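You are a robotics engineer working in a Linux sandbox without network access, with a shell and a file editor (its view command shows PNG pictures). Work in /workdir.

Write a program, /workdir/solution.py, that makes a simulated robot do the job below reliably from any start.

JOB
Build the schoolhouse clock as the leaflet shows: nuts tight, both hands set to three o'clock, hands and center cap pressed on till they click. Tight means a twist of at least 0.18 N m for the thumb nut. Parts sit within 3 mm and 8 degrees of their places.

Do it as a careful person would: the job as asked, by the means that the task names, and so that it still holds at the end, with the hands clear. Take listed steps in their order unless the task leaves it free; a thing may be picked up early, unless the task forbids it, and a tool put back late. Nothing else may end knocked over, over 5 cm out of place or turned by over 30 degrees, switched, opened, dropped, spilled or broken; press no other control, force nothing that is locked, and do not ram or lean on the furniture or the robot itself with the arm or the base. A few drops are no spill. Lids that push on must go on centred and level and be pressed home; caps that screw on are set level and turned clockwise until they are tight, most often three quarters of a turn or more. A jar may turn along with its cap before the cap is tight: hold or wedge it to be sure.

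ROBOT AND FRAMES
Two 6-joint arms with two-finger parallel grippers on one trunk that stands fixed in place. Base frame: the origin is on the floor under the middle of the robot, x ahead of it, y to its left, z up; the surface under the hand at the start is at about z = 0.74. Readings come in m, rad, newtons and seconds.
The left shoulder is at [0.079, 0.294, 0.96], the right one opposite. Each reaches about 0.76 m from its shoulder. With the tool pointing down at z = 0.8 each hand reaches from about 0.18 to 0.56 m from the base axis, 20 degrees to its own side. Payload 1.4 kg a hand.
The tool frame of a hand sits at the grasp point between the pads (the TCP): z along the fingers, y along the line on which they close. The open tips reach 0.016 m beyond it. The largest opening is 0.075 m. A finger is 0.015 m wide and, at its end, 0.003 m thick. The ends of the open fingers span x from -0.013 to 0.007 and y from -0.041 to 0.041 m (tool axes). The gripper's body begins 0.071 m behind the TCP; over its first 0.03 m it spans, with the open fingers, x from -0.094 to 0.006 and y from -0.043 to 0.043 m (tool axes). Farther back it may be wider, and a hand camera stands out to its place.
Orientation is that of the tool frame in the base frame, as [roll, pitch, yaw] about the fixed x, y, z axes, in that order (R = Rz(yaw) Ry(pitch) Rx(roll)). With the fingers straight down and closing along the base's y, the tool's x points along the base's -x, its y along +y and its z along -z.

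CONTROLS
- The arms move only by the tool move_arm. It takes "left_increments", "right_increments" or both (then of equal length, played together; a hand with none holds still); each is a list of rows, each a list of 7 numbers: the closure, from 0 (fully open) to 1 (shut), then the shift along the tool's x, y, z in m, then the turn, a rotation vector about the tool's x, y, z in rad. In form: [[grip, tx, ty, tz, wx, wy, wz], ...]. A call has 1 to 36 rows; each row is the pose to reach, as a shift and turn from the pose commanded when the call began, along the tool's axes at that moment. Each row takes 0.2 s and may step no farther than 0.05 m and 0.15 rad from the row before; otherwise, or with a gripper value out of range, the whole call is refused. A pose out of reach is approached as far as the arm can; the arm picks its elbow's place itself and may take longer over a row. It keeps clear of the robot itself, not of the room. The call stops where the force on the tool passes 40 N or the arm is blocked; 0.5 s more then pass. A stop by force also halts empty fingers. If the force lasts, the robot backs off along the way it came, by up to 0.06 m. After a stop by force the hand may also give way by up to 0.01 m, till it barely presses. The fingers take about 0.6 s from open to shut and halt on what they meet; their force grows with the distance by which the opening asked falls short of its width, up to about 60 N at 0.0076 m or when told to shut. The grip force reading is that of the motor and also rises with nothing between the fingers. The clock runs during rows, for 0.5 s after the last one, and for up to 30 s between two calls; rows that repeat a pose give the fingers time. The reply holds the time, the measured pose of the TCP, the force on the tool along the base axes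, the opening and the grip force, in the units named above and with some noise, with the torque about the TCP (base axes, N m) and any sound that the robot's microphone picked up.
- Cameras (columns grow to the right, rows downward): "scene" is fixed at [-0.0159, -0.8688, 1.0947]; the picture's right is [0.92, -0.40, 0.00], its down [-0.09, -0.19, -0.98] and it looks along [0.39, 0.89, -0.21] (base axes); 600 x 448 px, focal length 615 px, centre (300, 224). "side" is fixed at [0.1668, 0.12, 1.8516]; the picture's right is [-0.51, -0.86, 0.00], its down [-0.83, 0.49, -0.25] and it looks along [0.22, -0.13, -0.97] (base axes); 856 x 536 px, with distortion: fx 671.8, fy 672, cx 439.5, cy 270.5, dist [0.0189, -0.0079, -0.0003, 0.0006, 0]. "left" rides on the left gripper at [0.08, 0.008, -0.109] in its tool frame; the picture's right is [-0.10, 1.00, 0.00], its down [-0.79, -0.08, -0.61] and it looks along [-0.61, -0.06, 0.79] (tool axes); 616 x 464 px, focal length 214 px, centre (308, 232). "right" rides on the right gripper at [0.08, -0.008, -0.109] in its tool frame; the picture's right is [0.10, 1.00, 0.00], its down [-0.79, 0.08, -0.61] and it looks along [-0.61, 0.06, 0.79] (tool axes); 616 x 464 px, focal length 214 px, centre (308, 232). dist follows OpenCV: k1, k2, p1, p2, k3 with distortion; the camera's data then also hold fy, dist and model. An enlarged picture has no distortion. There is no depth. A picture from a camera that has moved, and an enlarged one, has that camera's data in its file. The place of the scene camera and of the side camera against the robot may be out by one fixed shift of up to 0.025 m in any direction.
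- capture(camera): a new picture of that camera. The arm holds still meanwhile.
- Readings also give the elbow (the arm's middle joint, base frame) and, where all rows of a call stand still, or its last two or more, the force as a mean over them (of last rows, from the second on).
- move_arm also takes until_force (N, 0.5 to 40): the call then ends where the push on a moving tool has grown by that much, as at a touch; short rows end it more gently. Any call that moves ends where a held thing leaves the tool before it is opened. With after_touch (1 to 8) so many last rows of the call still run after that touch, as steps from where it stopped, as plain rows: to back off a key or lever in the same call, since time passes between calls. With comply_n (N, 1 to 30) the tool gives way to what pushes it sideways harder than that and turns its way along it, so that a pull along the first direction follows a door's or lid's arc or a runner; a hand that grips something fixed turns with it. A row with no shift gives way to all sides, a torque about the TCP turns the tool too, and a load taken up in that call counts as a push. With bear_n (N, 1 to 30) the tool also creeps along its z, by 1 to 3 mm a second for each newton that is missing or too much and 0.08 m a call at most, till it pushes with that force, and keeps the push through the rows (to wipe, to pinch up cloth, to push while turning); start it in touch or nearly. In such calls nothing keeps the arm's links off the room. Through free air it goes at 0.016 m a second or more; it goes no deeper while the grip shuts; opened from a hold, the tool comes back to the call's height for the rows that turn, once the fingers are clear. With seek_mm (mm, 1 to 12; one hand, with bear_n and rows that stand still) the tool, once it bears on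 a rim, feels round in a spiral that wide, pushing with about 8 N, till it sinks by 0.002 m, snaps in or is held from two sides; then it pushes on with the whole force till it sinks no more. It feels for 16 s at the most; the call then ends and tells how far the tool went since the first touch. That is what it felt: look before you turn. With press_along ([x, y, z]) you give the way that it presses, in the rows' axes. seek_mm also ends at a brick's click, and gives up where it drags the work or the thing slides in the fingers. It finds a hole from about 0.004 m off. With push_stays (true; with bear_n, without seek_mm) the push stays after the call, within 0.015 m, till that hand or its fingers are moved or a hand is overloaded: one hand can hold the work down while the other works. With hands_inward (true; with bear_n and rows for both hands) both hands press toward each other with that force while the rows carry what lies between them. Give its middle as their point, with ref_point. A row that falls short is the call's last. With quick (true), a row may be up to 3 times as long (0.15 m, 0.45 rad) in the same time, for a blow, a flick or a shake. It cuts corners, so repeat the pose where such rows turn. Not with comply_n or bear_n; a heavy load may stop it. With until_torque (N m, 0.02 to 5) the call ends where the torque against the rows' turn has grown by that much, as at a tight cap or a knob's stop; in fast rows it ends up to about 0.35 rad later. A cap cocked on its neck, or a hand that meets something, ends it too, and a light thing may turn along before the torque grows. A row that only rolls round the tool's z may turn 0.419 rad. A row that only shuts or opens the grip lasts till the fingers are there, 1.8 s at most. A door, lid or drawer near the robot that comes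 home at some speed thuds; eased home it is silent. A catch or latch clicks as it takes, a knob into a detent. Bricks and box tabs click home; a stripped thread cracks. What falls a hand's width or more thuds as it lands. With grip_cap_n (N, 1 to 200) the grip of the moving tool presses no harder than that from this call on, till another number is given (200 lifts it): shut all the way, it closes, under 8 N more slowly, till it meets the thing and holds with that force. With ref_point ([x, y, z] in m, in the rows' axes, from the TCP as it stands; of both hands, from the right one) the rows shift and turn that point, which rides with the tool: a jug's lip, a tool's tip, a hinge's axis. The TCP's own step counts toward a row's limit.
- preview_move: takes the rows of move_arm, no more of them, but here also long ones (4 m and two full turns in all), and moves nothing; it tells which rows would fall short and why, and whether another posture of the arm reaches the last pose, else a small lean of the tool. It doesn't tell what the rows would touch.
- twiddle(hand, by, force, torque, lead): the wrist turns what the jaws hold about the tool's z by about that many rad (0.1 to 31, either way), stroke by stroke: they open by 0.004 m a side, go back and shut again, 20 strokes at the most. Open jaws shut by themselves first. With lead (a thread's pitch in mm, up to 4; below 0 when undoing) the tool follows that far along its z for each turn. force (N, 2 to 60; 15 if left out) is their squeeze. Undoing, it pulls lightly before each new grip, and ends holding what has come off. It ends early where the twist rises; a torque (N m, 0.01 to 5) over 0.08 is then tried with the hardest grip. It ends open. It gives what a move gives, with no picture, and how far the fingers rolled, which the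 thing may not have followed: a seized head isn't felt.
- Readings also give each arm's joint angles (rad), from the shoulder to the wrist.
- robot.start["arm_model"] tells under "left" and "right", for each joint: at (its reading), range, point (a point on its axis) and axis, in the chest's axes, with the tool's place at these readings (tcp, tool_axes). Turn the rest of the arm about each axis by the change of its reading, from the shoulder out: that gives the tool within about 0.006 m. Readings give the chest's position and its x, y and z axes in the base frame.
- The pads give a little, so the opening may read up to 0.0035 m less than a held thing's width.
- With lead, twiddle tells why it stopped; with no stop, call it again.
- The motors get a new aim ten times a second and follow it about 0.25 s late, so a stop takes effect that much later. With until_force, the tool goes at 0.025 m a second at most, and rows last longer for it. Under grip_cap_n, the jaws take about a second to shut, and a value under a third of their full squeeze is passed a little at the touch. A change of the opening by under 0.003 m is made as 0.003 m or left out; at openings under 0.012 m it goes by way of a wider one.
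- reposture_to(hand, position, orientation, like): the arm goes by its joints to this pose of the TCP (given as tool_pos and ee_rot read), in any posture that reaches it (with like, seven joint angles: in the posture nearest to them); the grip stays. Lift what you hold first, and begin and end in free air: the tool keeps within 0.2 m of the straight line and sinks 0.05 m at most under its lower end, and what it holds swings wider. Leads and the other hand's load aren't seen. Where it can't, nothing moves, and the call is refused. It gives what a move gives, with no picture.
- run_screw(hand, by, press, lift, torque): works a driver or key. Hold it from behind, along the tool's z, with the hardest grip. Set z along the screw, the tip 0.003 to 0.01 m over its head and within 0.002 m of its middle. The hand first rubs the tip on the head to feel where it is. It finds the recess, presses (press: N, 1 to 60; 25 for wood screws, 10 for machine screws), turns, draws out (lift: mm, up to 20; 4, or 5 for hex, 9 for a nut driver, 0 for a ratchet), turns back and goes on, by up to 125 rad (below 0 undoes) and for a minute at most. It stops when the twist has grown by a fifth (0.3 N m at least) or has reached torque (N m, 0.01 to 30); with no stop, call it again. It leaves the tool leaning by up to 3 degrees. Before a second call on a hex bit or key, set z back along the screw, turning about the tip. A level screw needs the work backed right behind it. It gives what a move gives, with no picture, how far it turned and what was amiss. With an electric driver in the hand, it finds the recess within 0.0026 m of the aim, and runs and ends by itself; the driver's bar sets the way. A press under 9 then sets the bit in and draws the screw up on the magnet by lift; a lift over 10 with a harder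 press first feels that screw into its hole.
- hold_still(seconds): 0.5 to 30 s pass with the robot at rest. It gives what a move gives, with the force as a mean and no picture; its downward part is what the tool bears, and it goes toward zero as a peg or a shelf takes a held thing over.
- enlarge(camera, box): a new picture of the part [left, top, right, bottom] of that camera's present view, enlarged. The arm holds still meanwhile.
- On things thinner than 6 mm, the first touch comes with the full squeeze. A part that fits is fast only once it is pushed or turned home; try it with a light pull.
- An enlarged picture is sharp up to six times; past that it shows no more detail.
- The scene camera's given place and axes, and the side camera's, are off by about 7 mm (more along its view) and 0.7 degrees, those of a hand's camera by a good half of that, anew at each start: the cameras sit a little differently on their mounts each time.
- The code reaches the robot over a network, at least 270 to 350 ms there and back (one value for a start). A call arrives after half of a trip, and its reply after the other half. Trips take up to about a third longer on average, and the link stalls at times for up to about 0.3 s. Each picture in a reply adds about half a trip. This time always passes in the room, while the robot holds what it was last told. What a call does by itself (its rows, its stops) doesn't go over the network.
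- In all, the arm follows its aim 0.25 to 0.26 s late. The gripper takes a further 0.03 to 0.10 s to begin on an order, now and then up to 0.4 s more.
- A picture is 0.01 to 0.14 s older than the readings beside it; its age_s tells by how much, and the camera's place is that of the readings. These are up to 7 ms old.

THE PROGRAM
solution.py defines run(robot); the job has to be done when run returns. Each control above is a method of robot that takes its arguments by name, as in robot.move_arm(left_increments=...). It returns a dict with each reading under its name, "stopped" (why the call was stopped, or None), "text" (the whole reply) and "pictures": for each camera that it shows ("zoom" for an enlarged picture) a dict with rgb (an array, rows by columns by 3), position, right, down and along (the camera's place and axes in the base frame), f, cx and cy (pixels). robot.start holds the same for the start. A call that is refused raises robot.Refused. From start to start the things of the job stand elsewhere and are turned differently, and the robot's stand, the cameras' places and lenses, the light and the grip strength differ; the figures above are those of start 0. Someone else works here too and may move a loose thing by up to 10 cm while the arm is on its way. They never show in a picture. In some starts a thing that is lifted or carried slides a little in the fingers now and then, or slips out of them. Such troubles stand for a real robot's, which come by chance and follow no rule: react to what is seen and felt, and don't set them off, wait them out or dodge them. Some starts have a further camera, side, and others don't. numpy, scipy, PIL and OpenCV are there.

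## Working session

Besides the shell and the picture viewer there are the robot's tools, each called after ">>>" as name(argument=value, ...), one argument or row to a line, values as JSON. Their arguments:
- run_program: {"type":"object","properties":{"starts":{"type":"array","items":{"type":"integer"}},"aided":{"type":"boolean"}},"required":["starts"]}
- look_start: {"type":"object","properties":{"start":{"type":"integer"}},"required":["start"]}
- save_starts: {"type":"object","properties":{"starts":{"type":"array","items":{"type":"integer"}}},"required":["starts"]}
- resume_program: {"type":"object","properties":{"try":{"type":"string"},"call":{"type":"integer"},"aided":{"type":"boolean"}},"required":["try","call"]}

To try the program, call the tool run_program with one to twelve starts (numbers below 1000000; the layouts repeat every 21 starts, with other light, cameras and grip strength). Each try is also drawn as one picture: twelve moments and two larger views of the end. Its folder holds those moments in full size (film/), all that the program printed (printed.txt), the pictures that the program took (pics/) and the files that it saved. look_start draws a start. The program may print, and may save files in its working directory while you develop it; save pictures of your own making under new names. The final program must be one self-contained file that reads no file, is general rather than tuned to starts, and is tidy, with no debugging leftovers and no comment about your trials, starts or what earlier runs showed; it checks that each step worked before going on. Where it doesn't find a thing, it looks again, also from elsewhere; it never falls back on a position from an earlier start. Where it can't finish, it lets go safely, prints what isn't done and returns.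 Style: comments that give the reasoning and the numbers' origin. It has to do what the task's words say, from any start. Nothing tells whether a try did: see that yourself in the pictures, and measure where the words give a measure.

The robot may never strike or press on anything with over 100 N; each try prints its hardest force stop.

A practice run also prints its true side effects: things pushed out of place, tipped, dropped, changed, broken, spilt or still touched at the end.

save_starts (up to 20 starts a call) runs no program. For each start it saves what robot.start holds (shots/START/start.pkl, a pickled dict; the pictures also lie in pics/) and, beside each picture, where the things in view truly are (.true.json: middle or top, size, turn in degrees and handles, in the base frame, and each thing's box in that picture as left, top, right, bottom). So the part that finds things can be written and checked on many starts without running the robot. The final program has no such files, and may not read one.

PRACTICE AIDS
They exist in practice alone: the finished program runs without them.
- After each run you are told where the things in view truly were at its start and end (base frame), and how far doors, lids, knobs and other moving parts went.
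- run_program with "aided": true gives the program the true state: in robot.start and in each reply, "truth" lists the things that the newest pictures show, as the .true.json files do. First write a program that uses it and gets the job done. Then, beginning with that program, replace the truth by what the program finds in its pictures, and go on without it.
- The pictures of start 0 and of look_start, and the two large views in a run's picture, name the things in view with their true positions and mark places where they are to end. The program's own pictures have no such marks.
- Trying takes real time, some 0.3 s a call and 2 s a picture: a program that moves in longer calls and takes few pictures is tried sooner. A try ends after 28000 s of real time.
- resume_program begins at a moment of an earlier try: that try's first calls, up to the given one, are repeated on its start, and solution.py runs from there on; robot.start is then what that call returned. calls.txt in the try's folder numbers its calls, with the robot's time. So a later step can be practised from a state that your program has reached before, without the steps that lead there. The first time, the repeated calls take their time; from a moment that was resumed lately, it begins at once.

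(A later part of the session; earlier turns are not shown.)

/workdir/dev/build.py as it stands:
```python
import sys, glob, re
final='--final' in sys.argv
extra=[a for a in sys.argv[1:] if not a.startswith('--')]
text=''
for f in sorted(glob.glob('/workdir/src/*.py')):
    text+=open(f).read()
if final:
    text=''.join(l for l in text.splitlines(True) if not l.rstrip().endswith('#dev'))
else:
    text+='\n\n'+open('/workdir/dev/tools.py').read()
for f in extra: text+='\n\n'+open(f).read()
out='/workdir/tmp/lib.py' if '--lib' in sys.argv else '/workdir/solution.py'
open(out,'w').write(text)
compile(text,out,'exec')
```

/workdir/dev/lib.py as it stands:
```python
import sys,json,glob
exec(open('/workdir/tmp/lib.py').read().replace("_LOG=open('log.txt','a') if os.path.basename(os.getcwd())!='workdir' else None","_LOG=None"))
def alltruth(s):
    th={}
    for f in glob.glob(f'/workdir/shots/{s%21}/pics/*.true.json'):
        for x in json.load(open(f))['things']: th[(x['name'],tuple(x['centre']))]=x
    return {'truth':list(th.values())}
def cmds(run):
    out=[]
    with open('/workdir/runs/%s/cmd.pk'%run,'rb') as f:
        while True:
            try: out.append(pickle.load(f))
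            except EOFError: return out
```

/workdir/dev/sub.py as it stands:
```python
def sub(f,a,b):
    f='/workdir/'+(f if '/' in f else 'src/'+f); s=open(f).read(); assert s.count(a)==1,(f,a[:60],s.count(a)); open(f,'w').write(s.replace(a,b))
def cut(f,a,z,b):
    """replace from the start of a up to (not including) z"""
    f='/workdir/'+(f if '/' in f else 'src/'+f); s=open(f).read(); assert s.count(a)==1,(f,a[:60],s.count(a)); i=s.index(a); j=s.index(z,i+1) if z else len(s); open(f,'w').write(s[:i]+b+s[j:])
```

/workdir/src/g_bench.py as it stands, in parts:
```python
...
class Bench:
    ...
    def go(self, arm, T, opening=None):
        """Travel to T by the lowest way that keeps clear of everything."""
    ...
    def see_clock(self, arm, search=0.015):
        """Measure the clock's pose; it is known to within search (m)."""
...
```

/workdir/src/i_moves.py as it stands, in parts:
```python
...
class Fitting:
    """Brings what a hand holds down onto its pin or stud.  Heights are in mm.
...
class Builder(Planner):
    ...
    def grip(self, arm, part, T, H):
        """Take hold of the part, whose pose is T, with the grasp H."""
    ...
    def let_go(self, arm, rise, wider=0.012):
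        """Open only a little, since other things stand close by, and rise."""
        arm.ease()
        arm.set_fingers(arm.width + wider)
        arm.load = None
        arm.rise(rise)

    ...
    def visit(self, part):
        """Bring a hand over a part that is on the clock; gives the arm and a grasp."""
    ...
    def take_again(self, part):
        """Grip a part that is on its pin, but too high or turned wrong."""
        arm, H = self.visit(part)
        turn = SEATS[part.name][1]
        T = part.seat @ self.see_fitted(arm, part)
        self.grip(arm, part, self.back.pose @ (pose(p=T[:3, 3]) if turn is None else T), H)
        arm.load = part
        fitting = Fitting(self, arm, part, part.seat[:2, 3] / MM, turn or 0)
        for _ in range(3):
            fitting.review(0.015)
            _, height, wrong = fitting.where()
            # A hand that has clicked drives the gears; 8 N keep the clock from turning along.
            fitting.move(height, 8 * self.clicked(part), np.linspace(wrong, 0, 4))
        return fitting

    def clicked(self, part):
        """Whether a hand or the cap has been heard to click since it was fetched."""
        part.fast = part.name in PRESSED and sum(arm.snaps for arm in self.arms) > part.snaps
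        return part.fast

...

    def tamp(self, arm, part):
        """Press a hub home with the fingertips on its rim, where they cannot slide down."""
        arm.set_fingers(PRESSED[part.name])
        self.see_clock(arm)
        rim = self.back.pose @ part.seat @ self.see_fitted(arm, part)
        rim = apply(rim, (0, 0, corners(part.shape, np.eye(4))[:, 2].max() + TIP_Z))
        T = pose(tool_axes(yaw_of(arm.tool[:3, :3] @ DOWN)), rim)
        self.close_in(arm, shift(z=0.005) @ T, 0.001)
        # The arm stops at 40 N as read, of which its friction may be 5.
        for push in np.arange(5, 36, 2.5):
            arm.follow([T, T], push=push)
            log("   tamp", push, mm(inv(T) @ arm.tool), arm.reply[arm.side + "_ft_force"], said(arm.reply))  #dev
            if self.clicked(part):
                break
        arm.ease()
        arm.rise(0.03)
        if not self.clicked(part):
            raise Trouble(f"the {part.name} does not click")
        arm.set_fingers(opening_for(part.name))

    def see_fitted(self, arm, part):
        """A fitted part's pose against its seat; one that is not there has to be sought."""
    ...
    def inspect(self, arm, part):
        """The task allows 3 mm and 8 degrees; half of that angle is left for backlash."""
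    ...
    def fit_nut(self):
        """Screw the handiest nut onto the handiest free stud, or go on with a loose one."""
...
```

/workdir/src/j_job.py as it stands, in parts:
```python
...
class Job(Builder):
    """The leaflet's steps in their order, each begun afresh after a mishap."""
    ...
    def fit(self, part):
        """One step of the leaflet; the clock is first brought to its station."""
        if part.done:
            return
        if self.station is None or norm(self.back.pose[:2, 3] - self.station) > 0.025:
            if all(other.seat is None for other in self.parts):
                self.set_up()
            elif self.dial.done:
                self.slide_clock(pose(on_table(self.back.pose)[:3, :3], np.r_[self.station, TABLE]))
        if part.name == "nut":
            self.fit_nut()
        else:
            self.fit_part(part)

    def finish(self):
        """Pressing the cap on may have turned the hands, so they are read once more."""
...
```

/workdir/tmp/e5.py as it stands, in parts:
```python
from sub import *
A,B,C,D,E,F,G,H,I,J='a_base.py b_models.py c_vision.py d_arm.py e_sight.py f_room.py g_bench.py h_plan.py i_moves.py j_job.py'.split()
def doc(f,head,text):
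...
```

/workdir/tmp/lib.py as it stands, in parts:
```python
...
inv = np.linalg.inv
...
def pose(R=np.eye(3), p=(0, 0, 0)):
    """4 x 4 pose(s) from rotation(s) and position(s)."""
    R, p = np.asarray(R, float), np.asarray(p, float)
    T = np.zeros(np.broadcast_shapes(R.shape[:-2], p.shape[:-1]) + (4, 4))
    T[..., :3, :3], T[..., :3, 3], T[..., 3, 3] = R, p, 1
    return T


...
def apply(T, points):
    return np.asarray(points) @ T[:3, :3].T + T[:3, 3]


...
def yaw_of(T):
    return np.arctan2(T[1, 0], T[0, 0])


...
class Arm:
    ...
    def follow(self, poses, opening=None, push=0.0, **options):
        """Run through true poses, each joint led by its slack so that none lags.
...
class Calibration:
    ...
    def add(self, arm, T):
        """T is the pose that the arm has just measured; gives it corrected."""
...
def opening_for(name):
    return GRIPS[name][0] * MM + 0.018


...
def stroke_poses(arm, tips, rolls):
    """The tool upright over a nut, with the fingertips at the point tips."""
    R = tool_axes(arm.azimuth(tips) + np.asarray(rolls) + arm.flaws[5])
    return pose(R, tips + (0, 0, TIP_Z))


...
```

```bash
cd /workdir && cat > tmp/e.py <<'E'
from sub import *
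sub('i_moves.py','''    def tamp(self, arm, part):
''','''    def set_hour(self, part):
        """Set a clicked hour hand by the minute gear's tube; from its own side the gears lock."""
        arm, _ = self.visit(part)
        # The teeth are 10 to 30 and 8 to 32, so the tube has to turn twelve times as far.
        half = np.clip(-6 * yaw_of(self.see_fitted(arm, part)), -1.2, 1.2)
        tube = part.seat[:3, 3] + (0, 0, 0.011)      # 3 mm over the hand's hub
        self.go(arm, stroke_poses(arm, apply(self.back.pose, tube + (0, 0, 0.025)), -half),
                opening_for("minute gear"))
        self.see_clock(arm)
        T = pose(p=apply(self.back.pose, tube))
        poses = stroke_poses(arm, T[:3, 3], np.linspace(-half, half, 20))
        self.grip(arm, self.parts[2], T, inv(T) @ poses[0])
        arm.follow(poses)
        self.let_go(arm, 0.03)
        self.inspect(arm, part)

    def tamp(self, arm, part):
''')
sub('i_moves.py','''            # A hand that has clicked drives the gears; 8 N keep the clock from turning along.
''','''            # A minute hand that has clicked drives the gears; 8 N keep the clock still.
''')
sub('j_job.py','''            self.fit_nut()
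        else:
''','''            self.fit_nut()
        elif part.name == "hour hand" and part.seat is not None and self.clicked(part):
            self.set_hour(part)
        else:
''')
E
PYTHONPATH=dev python3 tmp/e.py
cat > dev/x23.py <<'E'
_START=int(os.path.basename(os.getcwd()).split('start')[-1]) if 'start' in os.path.basename(os.getcwd()) else 0
def _nut(self):
    for p in self.parts:
        if p.name=='nut': p.done=True
Job.fit_nut=_nut
_init=Fitting.__init__; _seen=set()
def _init2(self,bench,arm,part,place,turn):
    if part.name.endswith('hand') and part.name not in _seen: turn=turn+(0.17,-0.17,0.1,-0.3)[_START%4]
    _seen.add(part.name); _init(self,bench,arm,part,place,turn)
Fitting.__init__=_init2
E
python3 dev/build.py dev/x23.py
```

```text
(no output)
```

>>> run_program(
  starts=[106,108,112,114,117,119],
)

```text
start 106: the program ran to its end; ended at 587 s after 391 calls; force stops 0; side effects: none; picture: runs/049_start106/film.png
truly, at the start (base frame, m): clock back middle [0.587, 0.066, 0.77], turned -93.0 degrees; minute gear middle [0.355, 0.152, 0.763], turned -99.0 degrees; double gear middle [0.646, 0.291, 0.747], turned 170.0 degrees; hour gear middle [0.587, -0.139, 0.755], turned 84.0 degrees; clock dial middle [0.512, 0.334, 0.746], turned 0.0 degrees; thumb nut middle [0.38, -0.151, 0.745], turned -90.0 degrees; thumb nut middle [0.507, -0.097, 0.745], turned 68.0 degrees; thumb nut middle [0.435, 0.158, 0.745], turned -145.0 degrees; short hour hand middle [0.369, 0.075, 0.744], turned -65.0 degrees; long minute hand middle [0.378, 0.249, 0.744], turned 132.0 degrees; center cap middle [0.423, 0.053, 0.745], turned -152.0 degrees; red bead middle [0.415, -0.348, 0.748], turned -90.0 degrees; top bar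 middle [0.4, -0.5, 0.748], turned -90.0 degrees; yellow bead middle [0.415, -0.282, 0.748], turned -90.0 degrees; middle beam middle [0.465, -0.5, 0.746], turned -90.0 degrees; green bead middle [0.481, -0.348, 0.748], turned -90.0 degrees
truly, at the end (base frame, m): clock back middle [0.411, -0.071, 0.77], turned -110.0 degrees; minute gear middle [0.392, -0.063, 0.771], turned 85.0 degrees; double gear middle [0.381, -0.094, 0.755], turned 91.0 degrees; hour gear middle [0.391, -0.063, 0.77], turned 113.0 degrees; clock dial middle [0.41, -0.07, 0.77], turned -110.0 degrees; thumb nut middle [0.355, -0.305, 0.745], turned -119.0 degrees; thumb nut middle [0.342, -0.21, 0.745], turned 143.0 degrees; thumb nut middle [0.435, 0.158, 0.745], turned -145.0 degrees; short hour hand middle [0.388, -0.075, 0.781], turned -105.0 degrees; long minute hand middle [0.378, 0.249, 0.744], turned 132.0 degrees; center cap middle [0.323, 0.055, 0.745], turned -167.0 degrees; yellow bead middle [0.415, -0.282, 0.748], turned -90.0 degrees; red bead middle [0.415, -0.348, 0.748], turned -90.0 degrees; blue bead middle [0.415, -0.216, 0.748], turned -90.0 degrees; blue bead middle [0.481, -0.282, 0.748], turned -90.0 degrees; green bead middle [0.481, -0.348, 0.748], turned -90.0 degrees
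trouble: 299 moved meanwhile: hour gear
trouble: 458 the hour hand does not point to three o'clock
trouble: 490 the hour hand does not point to three o'clock
trouble: 520 the hour hand does not point to three o'clock
trouble: 550 the hour hand does not point to three o'clock
trouble: 579 the hour hand does not point to three o'clock
Given up: the hour hand does not point to three o'clock
Not done: hour hand, minute hand, cap

start 108: the program ran to its end; ended at 605 s after 392 calls; force stops 0; side effects: none; picture: runs/049_start108/film.png
truly, at the start (base frame, m): clock back middle [0.445, 0.134, 0.77], turned 0.0 degrees; minute gear middle [0.61, 0.045, 0.763], turned -128.0 degrees; double gear middle [0.557, -0.025, 0.747], turned 71.0 degrees; hour gear middle [0.537, -0.128, 0.755], turned -82.0 degrees; clock dial middle [0.591, 0.338, 0.746], turned -98.0 degrees; thumb nut middle [0.579, 0.106, 0.745], turned -43.0 degrees; thumb nut middle [0.453, -0.031, 0.745], turned -159.0 degrees; thumb nut middle [0.432, -0.105, 0.745], turned 120.0 degrees; short hour hand middle [0.665, -0.118, 0.744], turned -131.0 degrees; long minute hand middle [0.376, 0.344, 0.744], turned -29.0 degrees; center cap middle [0.582, 0.21, 0.745], turned 62.0 degrees; blue bead middle [0.415, -0.216, 0.748], turned -90.0 degrees; yellow bead middle [0.481, -0.216, 0.748], turned -90.0 degrees; yellow bead middle [0.415, -0.282, 0.748], turned -90.0 degrees; blue bead middle [0.481, -0.282, 0.748], turned -90.0 degrees; red bead middle [0.547, -0.216, 0.748], turned -90.0 degrees
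truly, at the end (base frame, m): clock back middle [0.419, 0.112, 0.77], turned -55.0 degrees; minute gear middle [0.402, 0.1, 0.771], turned 110.0 degrees; double gear middle [0.42, 0.074, 0.755], turned 175.0 degrees; hour gear middle [0.402, 0.101, 0.77], turned -15.0 degrees; clock dial middle [0.418, 0.112, 0.77], turned -55.0 degrees; thumb nut middle [0.579, 0.106, 0.745], turned -43.0 degrees; thumb nut middle [0.453, -0.031, 0.745], turned -159.0 degrees; thumb nut middle [0.432, -0.105, 0.745], turned 120.0 degrees; short hour hand middle [0.409, 0.09, 0.781], turned -57.0 degrees; long minute hand middle [0.421, 0.114, 0.79], turned -55.0 degrees; center cap middle [0.402, 0.1, 0.8], turned -156.0 degrees; yellow bead middle [0.415, -0.282, 0.748], turned -90.0 degrees; red bead middle [0.415, -0.348, 0.748], turned -90.0 degrees; blue bead middle [0.415, -0.216, 0.748], turned -90.0 degrees; blue bead middle [0.481, -0.282, 0.748], turned -90.0 degrees; green bead middle [0.481, -0.348, 0.748], turned -90.0 degrees
trouble: 426 the hour hand does not point to three o'clock
trouble: 503 the minute hand does not point to three o'clock
The clock is built.

start 112: the program ran to its end; ended at 694 s after 430 calls; force stops 0; side effects: none; picture: runs/049_start112/film.png
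truly, at the start (base frame, m): clock back middle [0.561, -0.078, 0.77], turned 34.0 degrees; minute gear middle [0.385, 0.041, 0.763], turned 28.0 degrees; double gear middle [0.498, -0.396, 0.747], turned -150.0 degrees; hour gear middle [0.533, -0.261, 0.755], turned -154.0 degrees; clock dial middle [0.721, 0.076, 0.746], turned -140.0 degrees; thumb nut middle [0.358, -0.154, 0.745], turned 107.0 degrees; thumb nut middle [0.324, -0.077, 0.745], turned -169.0 degrees; thumb nut middle [0.467, -0.172, 0.745], turned -65.0 degrees; short hour hand middle [0.417, -0.21, 0.744], turned 46.0 degrees; long minute hand middle [0.578, 0.158, 0.744], turned -170.0 degrees; center cap middle [0.462, 0.086, 0.745], turned 29.0 degrees; yellow bead middle [0.293, -0.245, 0.748], turned -135.0 degrees; red bead middle [0.34, -0.292, 0.748], turned -135.0 degrees; blue bead middle [0.247, -0.199, 0.748], turned -135.0 degrees; blue bead middle [0.247, -0.292, 0.748], turned -135.0 degrees; red bead middle [0.293, -0.339, 0.748], turned -135.0 degrees
truly, at the end (base frame, m): clock back middle [0.332, -0.097, 0.77], turned 124.0 degrees; minute gear middle [0.349, -0.085, 0.771], turned -163.0 degrees; double gear middle [0.332, -0.058, 0.755], turned 37.0 degrees; hour gear middle [0.349, -0.085, 0.77], turned 86.0 degrees; clock dial middle [0.333, -0.097, 0.77], turned 124.0 degrees; thumb nut middle [0.317, -0.423, 0.745], turned 47.0 degrees; thumb nut middle [0.434, -0.303, 0.745], turned 146.0 degrees; thumb nut middle [0.467, -0.172, 0.745], turned -65.0 degrees; short hour hand middle [0.342, -0.075, 0.781], turned 123.0 degrees; long minute hand middle [0.33, -0.098, 0.79], turned 124.0 degrees; center cap middle [0.35, -0.085, 0.8], turned -42.0 degrees;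 blue bead middle [0.247, -0.292, 0.748], turned -135.0 degrees; yellow bead middle [0.2, -0.245, 0.748], turned -135.0 degrees; green bead middle [0.2, -0.339, 0.748], turned -135.0 degrees; red bead middle [0.153, -0.292, 0.748], turned -135.0 degrees; yellow bead middle [0.293, -0.245, 0.748], turned -135.0 degrees
trouble: 472 the hour hand does not point to three o'clock
trouble: 593 the minute hand does not point to three o'clock
The clock is built.

start 114: the program ran to its end; ended at 781 s after 465 calls; force stops 0; side effects: none; picture: runs/049_start114/film.png
truly, at the start (base frame, m): clock back middle [0.353, 0.117, 0.77], turned 86.0 degrees; minute gear middle [0.475, -0.014, 0.763], turned -121.0 degrees; double gear middle [0.581, 0.095, 0.747], turned 78.0 degrees; hour gear middle [0.378, -0.125, 0.755], turned -176.0 degrees; clock dial middle [0.501, 0.335, 0.746], turned -74.0 degrees; thumb nut middle [0.477, -0.092, 0.745], turned -38.0 degrees; thumb nut middle [0.513, 0.068, 0.745], turned -1.0 degrees; thumb nut middle [0.297, -0.065, 0.745], turned 179.0 degrees; short hour hand middle [0.389, -0.026, 0.744], turned 90.0 degrees; long minute hand middle [0.3, 0.367, 0.744], turned 114.0 degrees; center cap middle [0.647, -0.156, 0.745], turned 45.0 degrees; blue bead middle [0.315, -0.216, 0.748], turned -90.0 degrees; yellow bead middle [0.381, -0.216, 0.748], turned -90.0 degrees; red bead middle [0.447, -0.216, 0.748], turned -90.0 degrees; yellow bead middle [0.315, -0.282, 0.748], turned -90.0 degrees; blue bead middle [0.381, -0.282, 0.748], turned -90.0 degrees
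truly, at the end (base frame, m): clock back middle [0.332, 0.103, 0.77], turned 148.0 degrees; minute gear middle [0.343, 0.121, 0.771], turned 178.0 degrees; double gear middle [0.316, 0.138, 0.755], turned -152.0 degrees; hour gear middle [0.343, 0.12, 0.77], turned -72.0 degrees; clock dial middle [0.331, 0.104, 0.77], turned 148.0 degrees; thumb nut middle [0.477, -0.092, 0.745], turned -38.0 degrees; thumb nut middle [0.513, 0.068, 0.745], turned -1.0 degrees; thumb nut middle [0.297, -0.065, 0.745], turned 179.0 degrees; short hour hand middle [0.333, 0.128, 0.781], turned 144.0 degrees; long minute hand middle [0.331, 0.101, 0.79], turned 148.0 degrees; center cap middle [0.343, 0.121, 0.8], turned 13.0 degrees; yellow bead middle [0.315, -0.282, 0.748], turned -90.0 degrees; red bead middle [0.315, -0.348, 0.748], turned -90.0 degrees; blue bead middle [0.315, -0.216, 0.748], turned -90.0 degrees; blue bead middle [0.381, -0.282, 0.748], turned -90.0 degrees; green bead middle [0.381, -0.348, 0.748], turned -90.0 degrees
trouble: 225 the clock is not where it was
trouble: 311 moved meanwhile: hour gear
trouble: 405 the left arm was stopped: stopped in row 7 (left hand): the held thing
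trouble: 542 the hour hand does not point to three o'clock
trouble: 629 the minute hand does not point to three o'clock
The clock is built.

start 117: the program ran to its end; ended at 725 s after 455 calls; force stops 0; side effects: none; picture: runs/049_start117/film.png
truly, at the start (base frame, m): clock back middle [0.46, 0.066, 0.77], turned 85.0 degrees; minute gear middle [0.31, 0.107, 0.763], turned 84.0 degrees; double gear middle [0.26, 0.011, 0.747], turned 131.0 degrees; hour gear middle [0.527, -0.179, 0.755], turned -43.0 degrees; clock dial middle [0.403, 0.308, 0.746], turned 20.0 degrees; thumb nut middle [0.342, -0.076, 0.745], turned 39.0 degrees; thumb nut middle [0.564, -0.07, 0.745], turned 64.0 degrees; thumb nut middle [0.377, -0.19, 0.745], turned 69.0 degrees; short hour hand middle [0.284, -0.204, 0.744], turned 65.0 degrees; long minute hand middle [0.244, 0.332, 0.744], turned 4.0 degrees; center cap middle [0.507, -0.267, 0.745], turned 36.0 degrees; blue bead middle [0.315, -0.266, 0.748], turned -90.0 degrees; yellow bead middle [0.381, -0.266, 0.748], turned -90.0 degrees; yellow bead middle [0.315, -0.332, 0.748], turned -90.0 degrees; red bead middle [0.447, -0.266, 0.748], turned -90.0 degrees; blue bead middle [0.381, -0.332, 0.748], turned -90.0 degrees
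truly, at the end (base frame, m): clock back middle [0.385, 0.066, 0.77], turned 81.0 degrees; minute gear middle [0.406, 0.063, 0.771], turned -140.0 degrees; double gear middle [0.411, 0.095, 0.755], turned -169.0 degrees; hour gear middle [0.406, 0.063, 0.77], turned 10.0 degrees; clock dial middle [0.386, 0.067, 0.77], turned 81.0 degrees; thumb nut middle [0.342, -0.076, 0.745], turned 39.0 degrees; thumb nut middle [0.564, -0.07, 0.745], turned 64.0 degrees; thumb nut middle [0.377, -0.19, 0.745], turned 69.0 degrees; short hour hand middle [0.408, 0.075, 0.781], turned 83.0 degrees; long minute hand middle [0.382, 0.067, 0.79], turned 81.0 degrees; center cap middle [0.406, 0.063, 0.8], turned -166.0 degrees; blue bead middle [0.315, -0.266, 0.748], turned -90.0 degrees; yellow bead middle [0.315, -0.332, 0.748], turned -90.0 degrees; red bead middle [0.315, -0.398, 0.748], turned -90.0 degrees; yellow bead middle [0.381, -0.266, 0.748], turned -90.0 degrees; blue bead middle [0.381, -0.332, 0.748], turned -90.0 degrees
trouble: 326 the left arm was stopped: stopped in row 4 (left hand): the held thing
trouble: 471 the hour hand does not point to three o'clock
trouble: 618 the minute hand does not point to three o'clock
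The clock is built.

start 119: the program ran to its end; ended at 622 s after 403 calls; force stops 0; side effects: none; picture: runs/049_start119/film.png
truly, at the start (base frame, m): clock back middle [0.483, 0.055, 0.77], turned -89.0 degrees; minute gear middle [0.281, 0.19, 0.763], turned 178.0 degrees; double gear middle [0.335, 0.063, 0.747], turned -150.0 degrees; hour gear middle [0.319, -0.135, 0.755], turned 89.0 degrees; clock dial middle [0.514, 0.244, 0.746], turned -92.0 degrees; thumb nut middle [0.41, -0.097, 0.745], turned 136.0 degrees; thumb nut middle [0.493, -0.099, 0.745], turned 49.0 degrees; thumb nut middle [0.596, -0.064, 0.745], turned 0.0 degrees; short hour hand middle [0.56, -0.12, 0.744], turned -34.0 degrees; long minute hand middle [0.343, 0.221, 0.744], turned 93.0 degrees; center cap middle [0.578, -0.2, 0.745], turned -7.0 degrees; blue bead middle [0.365, -0.266, 0.748], turned -90.0 degrees; yellow bead middle [0.431, -0.266, 0.748], turned -90.0 degrees; yellow bead middle [0.365, -0.332, 0.748], turned -90.0 degrees; red bead middle [0.497, -0.266, 0.748], turned -90.0 degrees; blue bead middle [0.431, -0.332, 0.748], turned -90.0 degrees
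truly, at the end (base frame, m): clock back middle [0.38, 0.047, 0.77], turned -68.0 degrees; minute gear middle [0.36, 0.039, 0.771], turned -1.0 degrees; double gear middle [0.373, 0.009, 0.755], turned 152.0 degrees; hour gear middle [0.36, 0.039, 0.77], turned 173.0 degrees; clock dial middle [0.379, 0.046, 0.77], turned -68.0 degrees; thumb nut middle [0.41, -0.097, 0.745], turned 136.0 degrees; thumb nut middle [0.493, -0.099, 0.745], turned 49.0 degrees; thumb nut middle [0.596, -0.064, 0.745], turned 0.0 degrees; short hour hand middle [0.365, 0.027, 0.781], turned -66.0 degrees; long minute hand middle [0.382, 0.047, 0.79], turned -68.0 degrees; center cap middle [0.36, 0.039, 0.8], turned -122.0 degrees; yellow bead middle [0.365, -0.332, 0.748], turned -90.0 degrees; blue bead middle [0.365, -0.266, 0.748], turned -90.0 degrees; red bead middle [0.365, -0.398, 0.748], turned -90.0 degrees; blue bead middle [0.431, -0.332, 0.748], turned -90.0 degrees; yellow bead middle [0.431, -0.266, 0.748], turned -90.0 degrees
trouble: 398 the hour hand does not point to three o'clock
trouble: 436 the hour hand does not point to three o'clock
trouble: 516 the minute hand does not point to three o'clock
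The clock is built.
```

```bash
cd /workdir && grep -n -i "hour" runs/049_start106/log.txt | head -60; grep -n "def set_hour" -A75 src/i_moves.py
```

```text
49:  68.2 spot hour gear 0.16 0 [519.31 374.35 740.     0.     0.     0.  ]
50:  68.2 spot hour gear 0.346 0.186 [ 399.68 -232.59  740.29   -0.02   -0.02    5.99]
51:  68.2 spot hour gear 0.388 0.216 [ 465.84 -301.48  740.03   -0.03   -0.01    0.45]
52:  68.2 spot hour gear 0.784 0.963 [ 582.26 -150.61  737.53    0.03   -0.05    9.41]
57:  68.2 spot hour hand 0.702 0.965 [359.09  82.49 737.88   0.07   0.12 -66.18]
177: 287.9 PLAN hour gear pick 0.121 seat 0.00406 direct 0.561 staged inf
178: 287.9 PICK hour gear right 0 0.4
181: 299.2 spot hour gear 0.781 0.983 [ 624.72 -207.59  738.68   -0.35    0.09   -1.66]
182: 299.2 TROUBLE moved meanwhile: hour gear
184: 307.8 PLAN hour gear pick 0.165 seat 0.00406 direct 0.935 staged inf
185: 307.8 PICK hour gear right 0.262 0.55
187: 313.2 locate hour gear 0.965 [ 623.58 -206.96  737.92   -0.34    0.18   -1.66] moved [-1.15  0.63 -2.08]
188: 315.5 locate hour gear 0.983 [ 623.82 -208.22  738.61   -0.37    0.15   -1.84] moved [ 0.24 -1.27  0.69]
191: 320.9 grip hour gear 19.8
192: 322.3 load hour gear 0.922 0.232 19.8 change [ 1.27  0.47  0.17 -0.01  0.07  0.35] in tool [ 9.34  0.12 23.8 ]
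195: 327.8 load hour gear 0.949 0.949 19.8 change [ 0.04  0.01  0.   -0.06  0.08 -0.01] in tool [ 9.3   0.11 23.82]
199: 333.1 load hour gear 0.938 0.938 19.8 change [-0.04 -0.01  0.01 -0.03  0.04  0.05] in tool [ 9.33  0.11 23.79]
201: 336.4 CAUGHT hour gear 1 [ 2.19 -1.44] in tool [2.23 0.14]
209: 349.9 FITTED hour gear 0 0.65 [-0.24 -0.01 -0.24 -0.03 -0.02 10.87]
235: 399.7 PLAN hour hand pick 2.78e-07 seat 0.000145 direct 0.123 staged inf
241: 413.9 PICK hour hand right 3.4 0
243: 418.6 locate hour hand 0.896 [356.94  84.32 744.12   0.08   0.07 -65.5 ] moved [-2.15  1.84  4.12]
244: 420.9 locate hour hand 0.868 [357.16  84.03 744.98   0.12   0.04 -65.45] moved [ 0.22 -0.3   0.86]
246: 424.9 grip hour hand 25.2
247: 426.2 load hour hand 0.974 0.696 25.2 change [-0.41 -0.23 -0.06  0.01  0.04  0.3 ] in tool [-0.89  0.12 18.58]
251: 430.9 load hour hand 0.754 0.757 25.2 change [0.29 0.16 0.47 0.01 0.03 0.12] in tool [-0.56  0.04 18.1 ]
256: 437.9 load hour hand 0.982 0.983 25.2 change [ 0.13  0.14  0.19 -0.02 -0.   -0.15] in tool [-0.72  0.02 18.39]
258: 441.1 CAUGHT hour hand 1 [ 0.44 -0.81] in tool [0.14 0.91]
270: 457.6 FITTED hour hand 0 0.89 [-0.07 -0.42  0.32 -0.01  0.    7.87]
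271: 457.6 TROUBLE the hour hand does not point to three o'clock
276: 473.7 FITTED hour hand 0 0.782 [ 0.62 -0.98  1.17  0.01 -0.02  7.61]
282: 489.6 FITTED hour hand 0 0.914 [-0.31  0.31 -0.1   0.01  0.03 -4.26]
283: 489.6 TROUBLE the hour hand does not point to three o'clock
288: 504.4 FITTED hour hand 0 0.85 [-0.22  0.13  0.12  0.01 -0.03 -4.1 ]
294: 519.8 FITTED hour hand 0 0.866 [-0.43 -0.57  0.58 -0.   -0.04  4.04]
295: 519.8 TROUBLE the hour hand does not point to three o'clock
300: 534.4 FITTED hour hand 0 0.922 [-0.61 -0.74  0.2   0.01 -0.04  4.47]
306: 549.5 FITTED hour hand 0 0.906 [-0.37 -0.15  0.    0.01  0.01 -4.31]
307: 549.5 TROUBLE the hour hand does not point to three o'clock
312: 564.0 FITTED hour hand 0 0.901 [-0.35 -0.11 -0.09  0.01 -0.03 -4.19]
318: 579.2 FITTED hour hand 0 0.839 [-0.19 -0.94  0.75  0.   -0.04  4.14]
319: 579.2 TROUBLE the hour hand does not point to three o'clock
438:    def set_hour(self, part):
439-        """Set a clicked hour hand by the minute gear's tube; from its own side the gears lock."""
440-        arm, _ = self.visit(part)
441-        # The teeth are 10 to 30 and 8 to 32, so the tube has to turn twelve times as far.
442-        half = np.clip(-6 * yaw_of(self.see_fitted(arm, part)), -1.2, 1.2)
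443-        tube = part.seat[:3, 3] + (0, 0, 0.011)      # 3 mm over the hand's hub
444-        self.go(arm, stroke_poses(arm, apply(self.back.pose, tube + (0, 0, 0.025)), -half),
445-                opening_for("minute gear"))
446-        self.see_clock(arm)
447-        T = pose(p=apply(self.back.pose, tube))
448-        poses = stroke_poses(arm, T[:3, 3], np.linspace(-half, half, 20))
449-        self.grip(arm, self.parts[2], T, inv(T) @ poses[0])
450-        arm.follow(poses)
451-        self.let_go(arm, 0.03)
452-        self.inspect(arm, part)
453-
454-    def tamp(self, arm, part):
455-        """Press a hub home with the fingertips on its rim, where they cannot slide down."""
456-        arm.set_fingers(PRESSED[part.name])
457-        self.see_clock(arm)
458-        rim = self.back.pose @ part.seat @ self.see_fitted(arm, part)
459-        rim = apply(rim, (0, 0, corners(part.shape, np.eye(4))[:, 2].max() + TIP_Z))
460-        T = pose(tool_axes(yaw_of(arm.tool[:3, :3] @ DOWN)), rim)
461-        self.close_in(arm, shift(z=0.005) @ T, 0.001)
462-        # The arm stops at 40 N as read, of which its friction may be 5.
463-        for push in np.arange(5, 36, 2.5):
464-            arm.follow([T, T], push=push)
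465-            log("   tamp", push, mm(inv(T) @ arm.tool), arm.reply[arm.side + "_ft_force"], said(arm.reply))  #dev
466-            if self.clicked(part):
467-                break
468-        arm.ease()
469-        arm.rise(0.03)
470-        if not self.clicked(part):
471-            raise Trouble(f"the {part.name} does not click")
472-        arm.set_fingers(opening_for(part.name))
473-
474-    def see_fitted(self, arm, part):
475-        """A fitted part's pose against its seat; one that is not there has to be sought."""
476-        if part is self.dial:              # the clock's pose has just been taken from it
477-            return np.eye(4)
478-        entry, final = SEATS[part.name][3:]
479-        for roll in (0, 0.9, -0.9):
480-            if roll:
481-                self.go(arm, lookout(arm, apply(self.back.pose, part.seat[:3, 3]), roll, 0.2, 0.08))
482-                self.see_clock(arm)
483-            seat, results = self.back.pose @ part.seat, []
484-            # A loose part may hang at any height on its pin.
485-            for lift in [0] if part.fast else np.arange(0, entry - final + 3, 7):
486-                guess = shift(z=lift * MM) @ seat
487-                results.append(self.measure(arm.look(corners(part.shape, guess), 1.7), part, guess,
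488-                                            0.006, (0.0005, 0.0005, 0.004, 0.002, 0.002, 0.2)))
489-                log("FITTED", part.name, lift, results[-1][1], mm(inv(seat) @ results[-1][0]))  #dev
490-                if results[-1][1] > 0.5:
491-                    break
492-            T, share = max(results, key=lambda result: result[1])
493-            if share > 0.35:
494-                return inv(seat) @ T
495-        if part.fast:                      # the click or the twist has told that it is there
496-            return np.eye(4)
497-        part.seat = None
498-        raise Trouble(f"the {part.name} is not on the clock")
499-
500-    def inspect(self, arm, part):
501-        """The task allows 3 mm and 8 degrees; half of that angle is left for backlash."""
502-        level = self.back.pose[2, 3]
503-        self.see_clock(arm)
504-        T = self.see_fitted(arm, part)
505-        if (self.back.pose[2, 3] - level if part is self.dial else T[2, 3]) > 0.003:
506-            raise Trouble(f"the {part.name} sits too high")
507-        if part.name.endswith("hand") and abs(yaw_of(T)) > 4 * DEG:
508-            raise Trouble(f"the {part.name} does not point to three o'clock")
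509-        part.done = True
510-
511-    def hold_down(self, arm, T):
512-        """Press on the dial at T (clock frame); else the clock would turn along with a nut."""
513-        self.shunned.append((arm, self.back.pose @ T))
```

```bash
cd /workdir && cat src/j_job.py
```

```text
# --------------------------------------------------------------------- job

TRIES = 5


class Job(Builder):
    """The leaflet's steps in their order, each begun afresh after a mishap."""

    def get_clear(self, arm):
        """Stop pushing, let go of what is on the clock, and lift the hand."""
        arm.ease()
        if arm.load and (arm.load.seat is not None or not arm.holds(arm.load)):
            arm.load = None
        if arm.load is None and arm.opening == 0:
            arm.set_fingers(arm.width + 0.01)
        low = TABLE + 0.11 - arm.tool[2, 3]
        if low > 0:
            arm.rise(min(low, 0.06))
        if arm.astray:
            arm.reset_aim()

    def recover(self):
        """Get back to empty hands at rest, and to knowing where everything is."""
        arms = sorted(self.arms, key=lambda arm: arm.load is None)
        for arm in arms:
            self.get_clear(arm)
        for arm in arms:
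            self.rest(arm)
        if self.room is None:
            return
        for arm in arms:
            self.watch(arm, False)
        self.search()
        for arm in arms:
            if arm.load:
                self.put(arm, self.plan_parking(arm))

    def attempt(self, step, *arguments):
        """Do a step; after a mishap, recover and do it again, with another grasp if need be."""
        self.shunned = []
        for tries in range(1, TRIES + 1):
            try:
                if tries > 1:
                    self.recover()
                return step(*arguments)
            except MISHAPS:
                blame()  #dev
                if tries == TRIES:
                    raise

    def fit(self, part):
        """One step of the leaflet; the clock is first brought to its station."""
        if part.done:
            return
        if self.station is None or norm(self.back.pose[:2, 3] - self.station) > 0.025:
            if all(other.seat is None for other in self.parts):
                self.set_up()
            elif self.dial.done:
                self.slide_clock(pose(on_table(self.back.pose)[:3, :3], np.r_[self.station, TABLE]))
        if part.name == "nut":
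            self.fit_nut()
        elif part.name == "hour hand" and part.seat is not None and self.clicked(part):
            self.set_hour(part)
        else:
            self.fit_part(part)

    def finish(self):
        """Pressing the cap on may have turned the hands, so they are read once more."""
        hour, minute = self.parts[-3:-1]
        if not minute.done:
            self.fit_part(minute)
        arm, _ = self.visit(self.parts[-1])
        minute.done = False
        self.inspect(arm, minute)
        hour.done = abs(yaw_of(self.see_fitted(arm, hour))) < 8 * DEG
        for arm in self.arms:
            self.rest(arm)

    def build(self):
        self.attempt(self.survey)
        checkpoint(self, -1)  #dev
        self.assemble()  #dev

    def assemble(self):  #dev
        for part in self.parts[2:5] + [self.dial] + self.parts[5:]:
            while not part.done:           # the nuts go on in whichever order is handiest
                checkpoint(self, sum(p.done for p in self.parts))  #dev
                self.attempt(self.fit, part)
        checkpoint(self, 10)  #dev
        self.attempt(self.finish)

    def give_up(self):
        """Set down what is held and get clear, as far as that still works."""
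        for arm in self.arms:
            with suppress(*MISHAPS):
                self.get_clear(arm)
        for arm in sorted(self.arms, key=lambda arm: arm.load is not None):
            with suppress(*MISHAPS):
                if arm.load:
                    self.put(arm, self.plan_parking(arm))
                self.rest(arm)


def run(robot):
    robot = Counted(robot)  #dev
    job = Job(robot)
    try:
        job.build()
    except MISHAPS as trouble:
        print("Given up:", trouble)
        job.give_up()
    undone = [part.name for part in job.parts[1:] if not part.done]
    print("Not done: " + ", ".join(undone) if undone else "The clock is built.")
```

```bash
cd /workdir && for s in 106 108 112 114 117 119; do echo == $s; grep -E "FITTED hour hand|TROUBLE the hour" runs/049_start$s/log.txt | awk '{print $1,$2,$NF}' | tr '\n' ';'; echo; done; sed -n 270,295p runs/049_start106/log.txt
```

```text
== 106
457.6 FITTED 7.87];457.6 TROUBLE o'clock;473.7 FITTED 7.61];489.6 FITTED -4.26];489.6 TROUBLE o'clock;504.4 FITTED ];519.8 FITTED 4.04];519.8 TROUBLE o'clock;534.4 FITTED 4.47];549.5 FITTED -4.31];549.5 TROUBLE o'clock;564.0 FITTED -4.19];579.2 FITTED 4.14];579.2 TROUBLE o'clock;
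== 108
425.6 FITTED 9.86];425.6 TROUBLE o'clock;440.9 FITTED ];458.7 FITTED -0.31];598.2 FITTED -1.64];
== 112
471.5 FITTED 9.65];471.5 TROUBLE o'clock;489.3 FITTED 9.66];505.9 FITTED -0.01];687.1 FITTED -0.76];
== 114
541.7 FITTED 5.68];541.7 TROUBLE o'clock;557.1 FITTED 5.68];574.4 FITTED -3.35];771.5 FITTED ];
== 117
471.2 FITTED -10.07];471.2 TROUBLE o'clock;487.9 FITTED -10.04];504.0 FITTED 1.07];718.4 FITTED 2.16];
== 119
398.1 FITTED ];398.1 TROUBLE o'clock;415.4 FITTED -10.37];435.8 FITTED -7.13];435.8 TROUBLE o'clock;451.7 FITTED -7.33];470.9 FITTED -0.61];615.1 FITTED 1.63];
 457.6 FITTED hour hand 0 0.89 [-0.07 -0.42  0.32 -0.01  0.    7.87]
 457.6 TROUBLE the hour hand does not point to three o'clock
 461.9 go right 1 2 [ 220. -300. 1000.    0.  180.    0.]
 466.7 go right 3 2 [ 383.86  -70.02  838.02   60.91 -169.35   -0.27]
 471.9 clock 0.957 [ 383.39  -68.52  740.7     0.07    0.14 -110.33]
 473.7 clock 0.955 [ 383.52  -69.    741.42    0.04    0.12 -110.37]
 473.7 FITTED hour hand 0 0.782 [ 0.62 -0.98  1.17  0.01 -0.02  7.61]
 473.7 go right 1 2 [ 384.13  -70.04  830.71  119.01 -135.04   -0.  ]
 477.4 clock 0.984 [ 383.57  -68.39  741.82    0.13    0.2  -110.25]
 479.7    close in [-0.    0.23  0.31]
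 480.9 grip minute gear 8.7
 489.6 clock 0.99 [ 382.65  -69.61  741.03    0.02   -0.04 -110.45]
 489.6 FITTED hour hand 0 0.914 [-0.31  0.31 -0.1   0.01  0.03 -4.26]
 489.6 TROUBLE the hour hand does not point to three o'clock
 493.9 go right 1 2 [ 220. -300. 1000.    0.  180.    0.]
 497.5 go right 3 2 [383.19 -70.5  837.53 -60.88 169.37  -0.04]
 502.7 clock 0.968 [ 382.97  -68.34  740.84    0.05    0.15 -110.35]
 504.4 clock 0.974 [ 383.13  -68.53  741.29    0.1     0.15 -110.38]
 504.4 FITTED hour hand 0 0.85 [-0.22  0.13  0.12  0.01 -0.03 -4.1 ]
 504.4 go right 1 2 [ 383.7   -69.64  830.59   19.77 -178.91   -0.  ]
 507.3 clock 0.976 [ 383.97  -70.03  740.93    0.06    0.01 -110.69]
 509.7    close in [0.37 0.79 0.65]
 510.9 grip minute gear 8.7
 519.8 clock 0.988 [ 383.19  -69.93  741.38    0.02    0.22 -110.48]
 519.8 FITTED hour hand 0 0.866 [-0.43 -0.57  0.58 -0.   -0.04  4.04]
 519.8 TROUBLE the hour hand does not point to three o'clock
```

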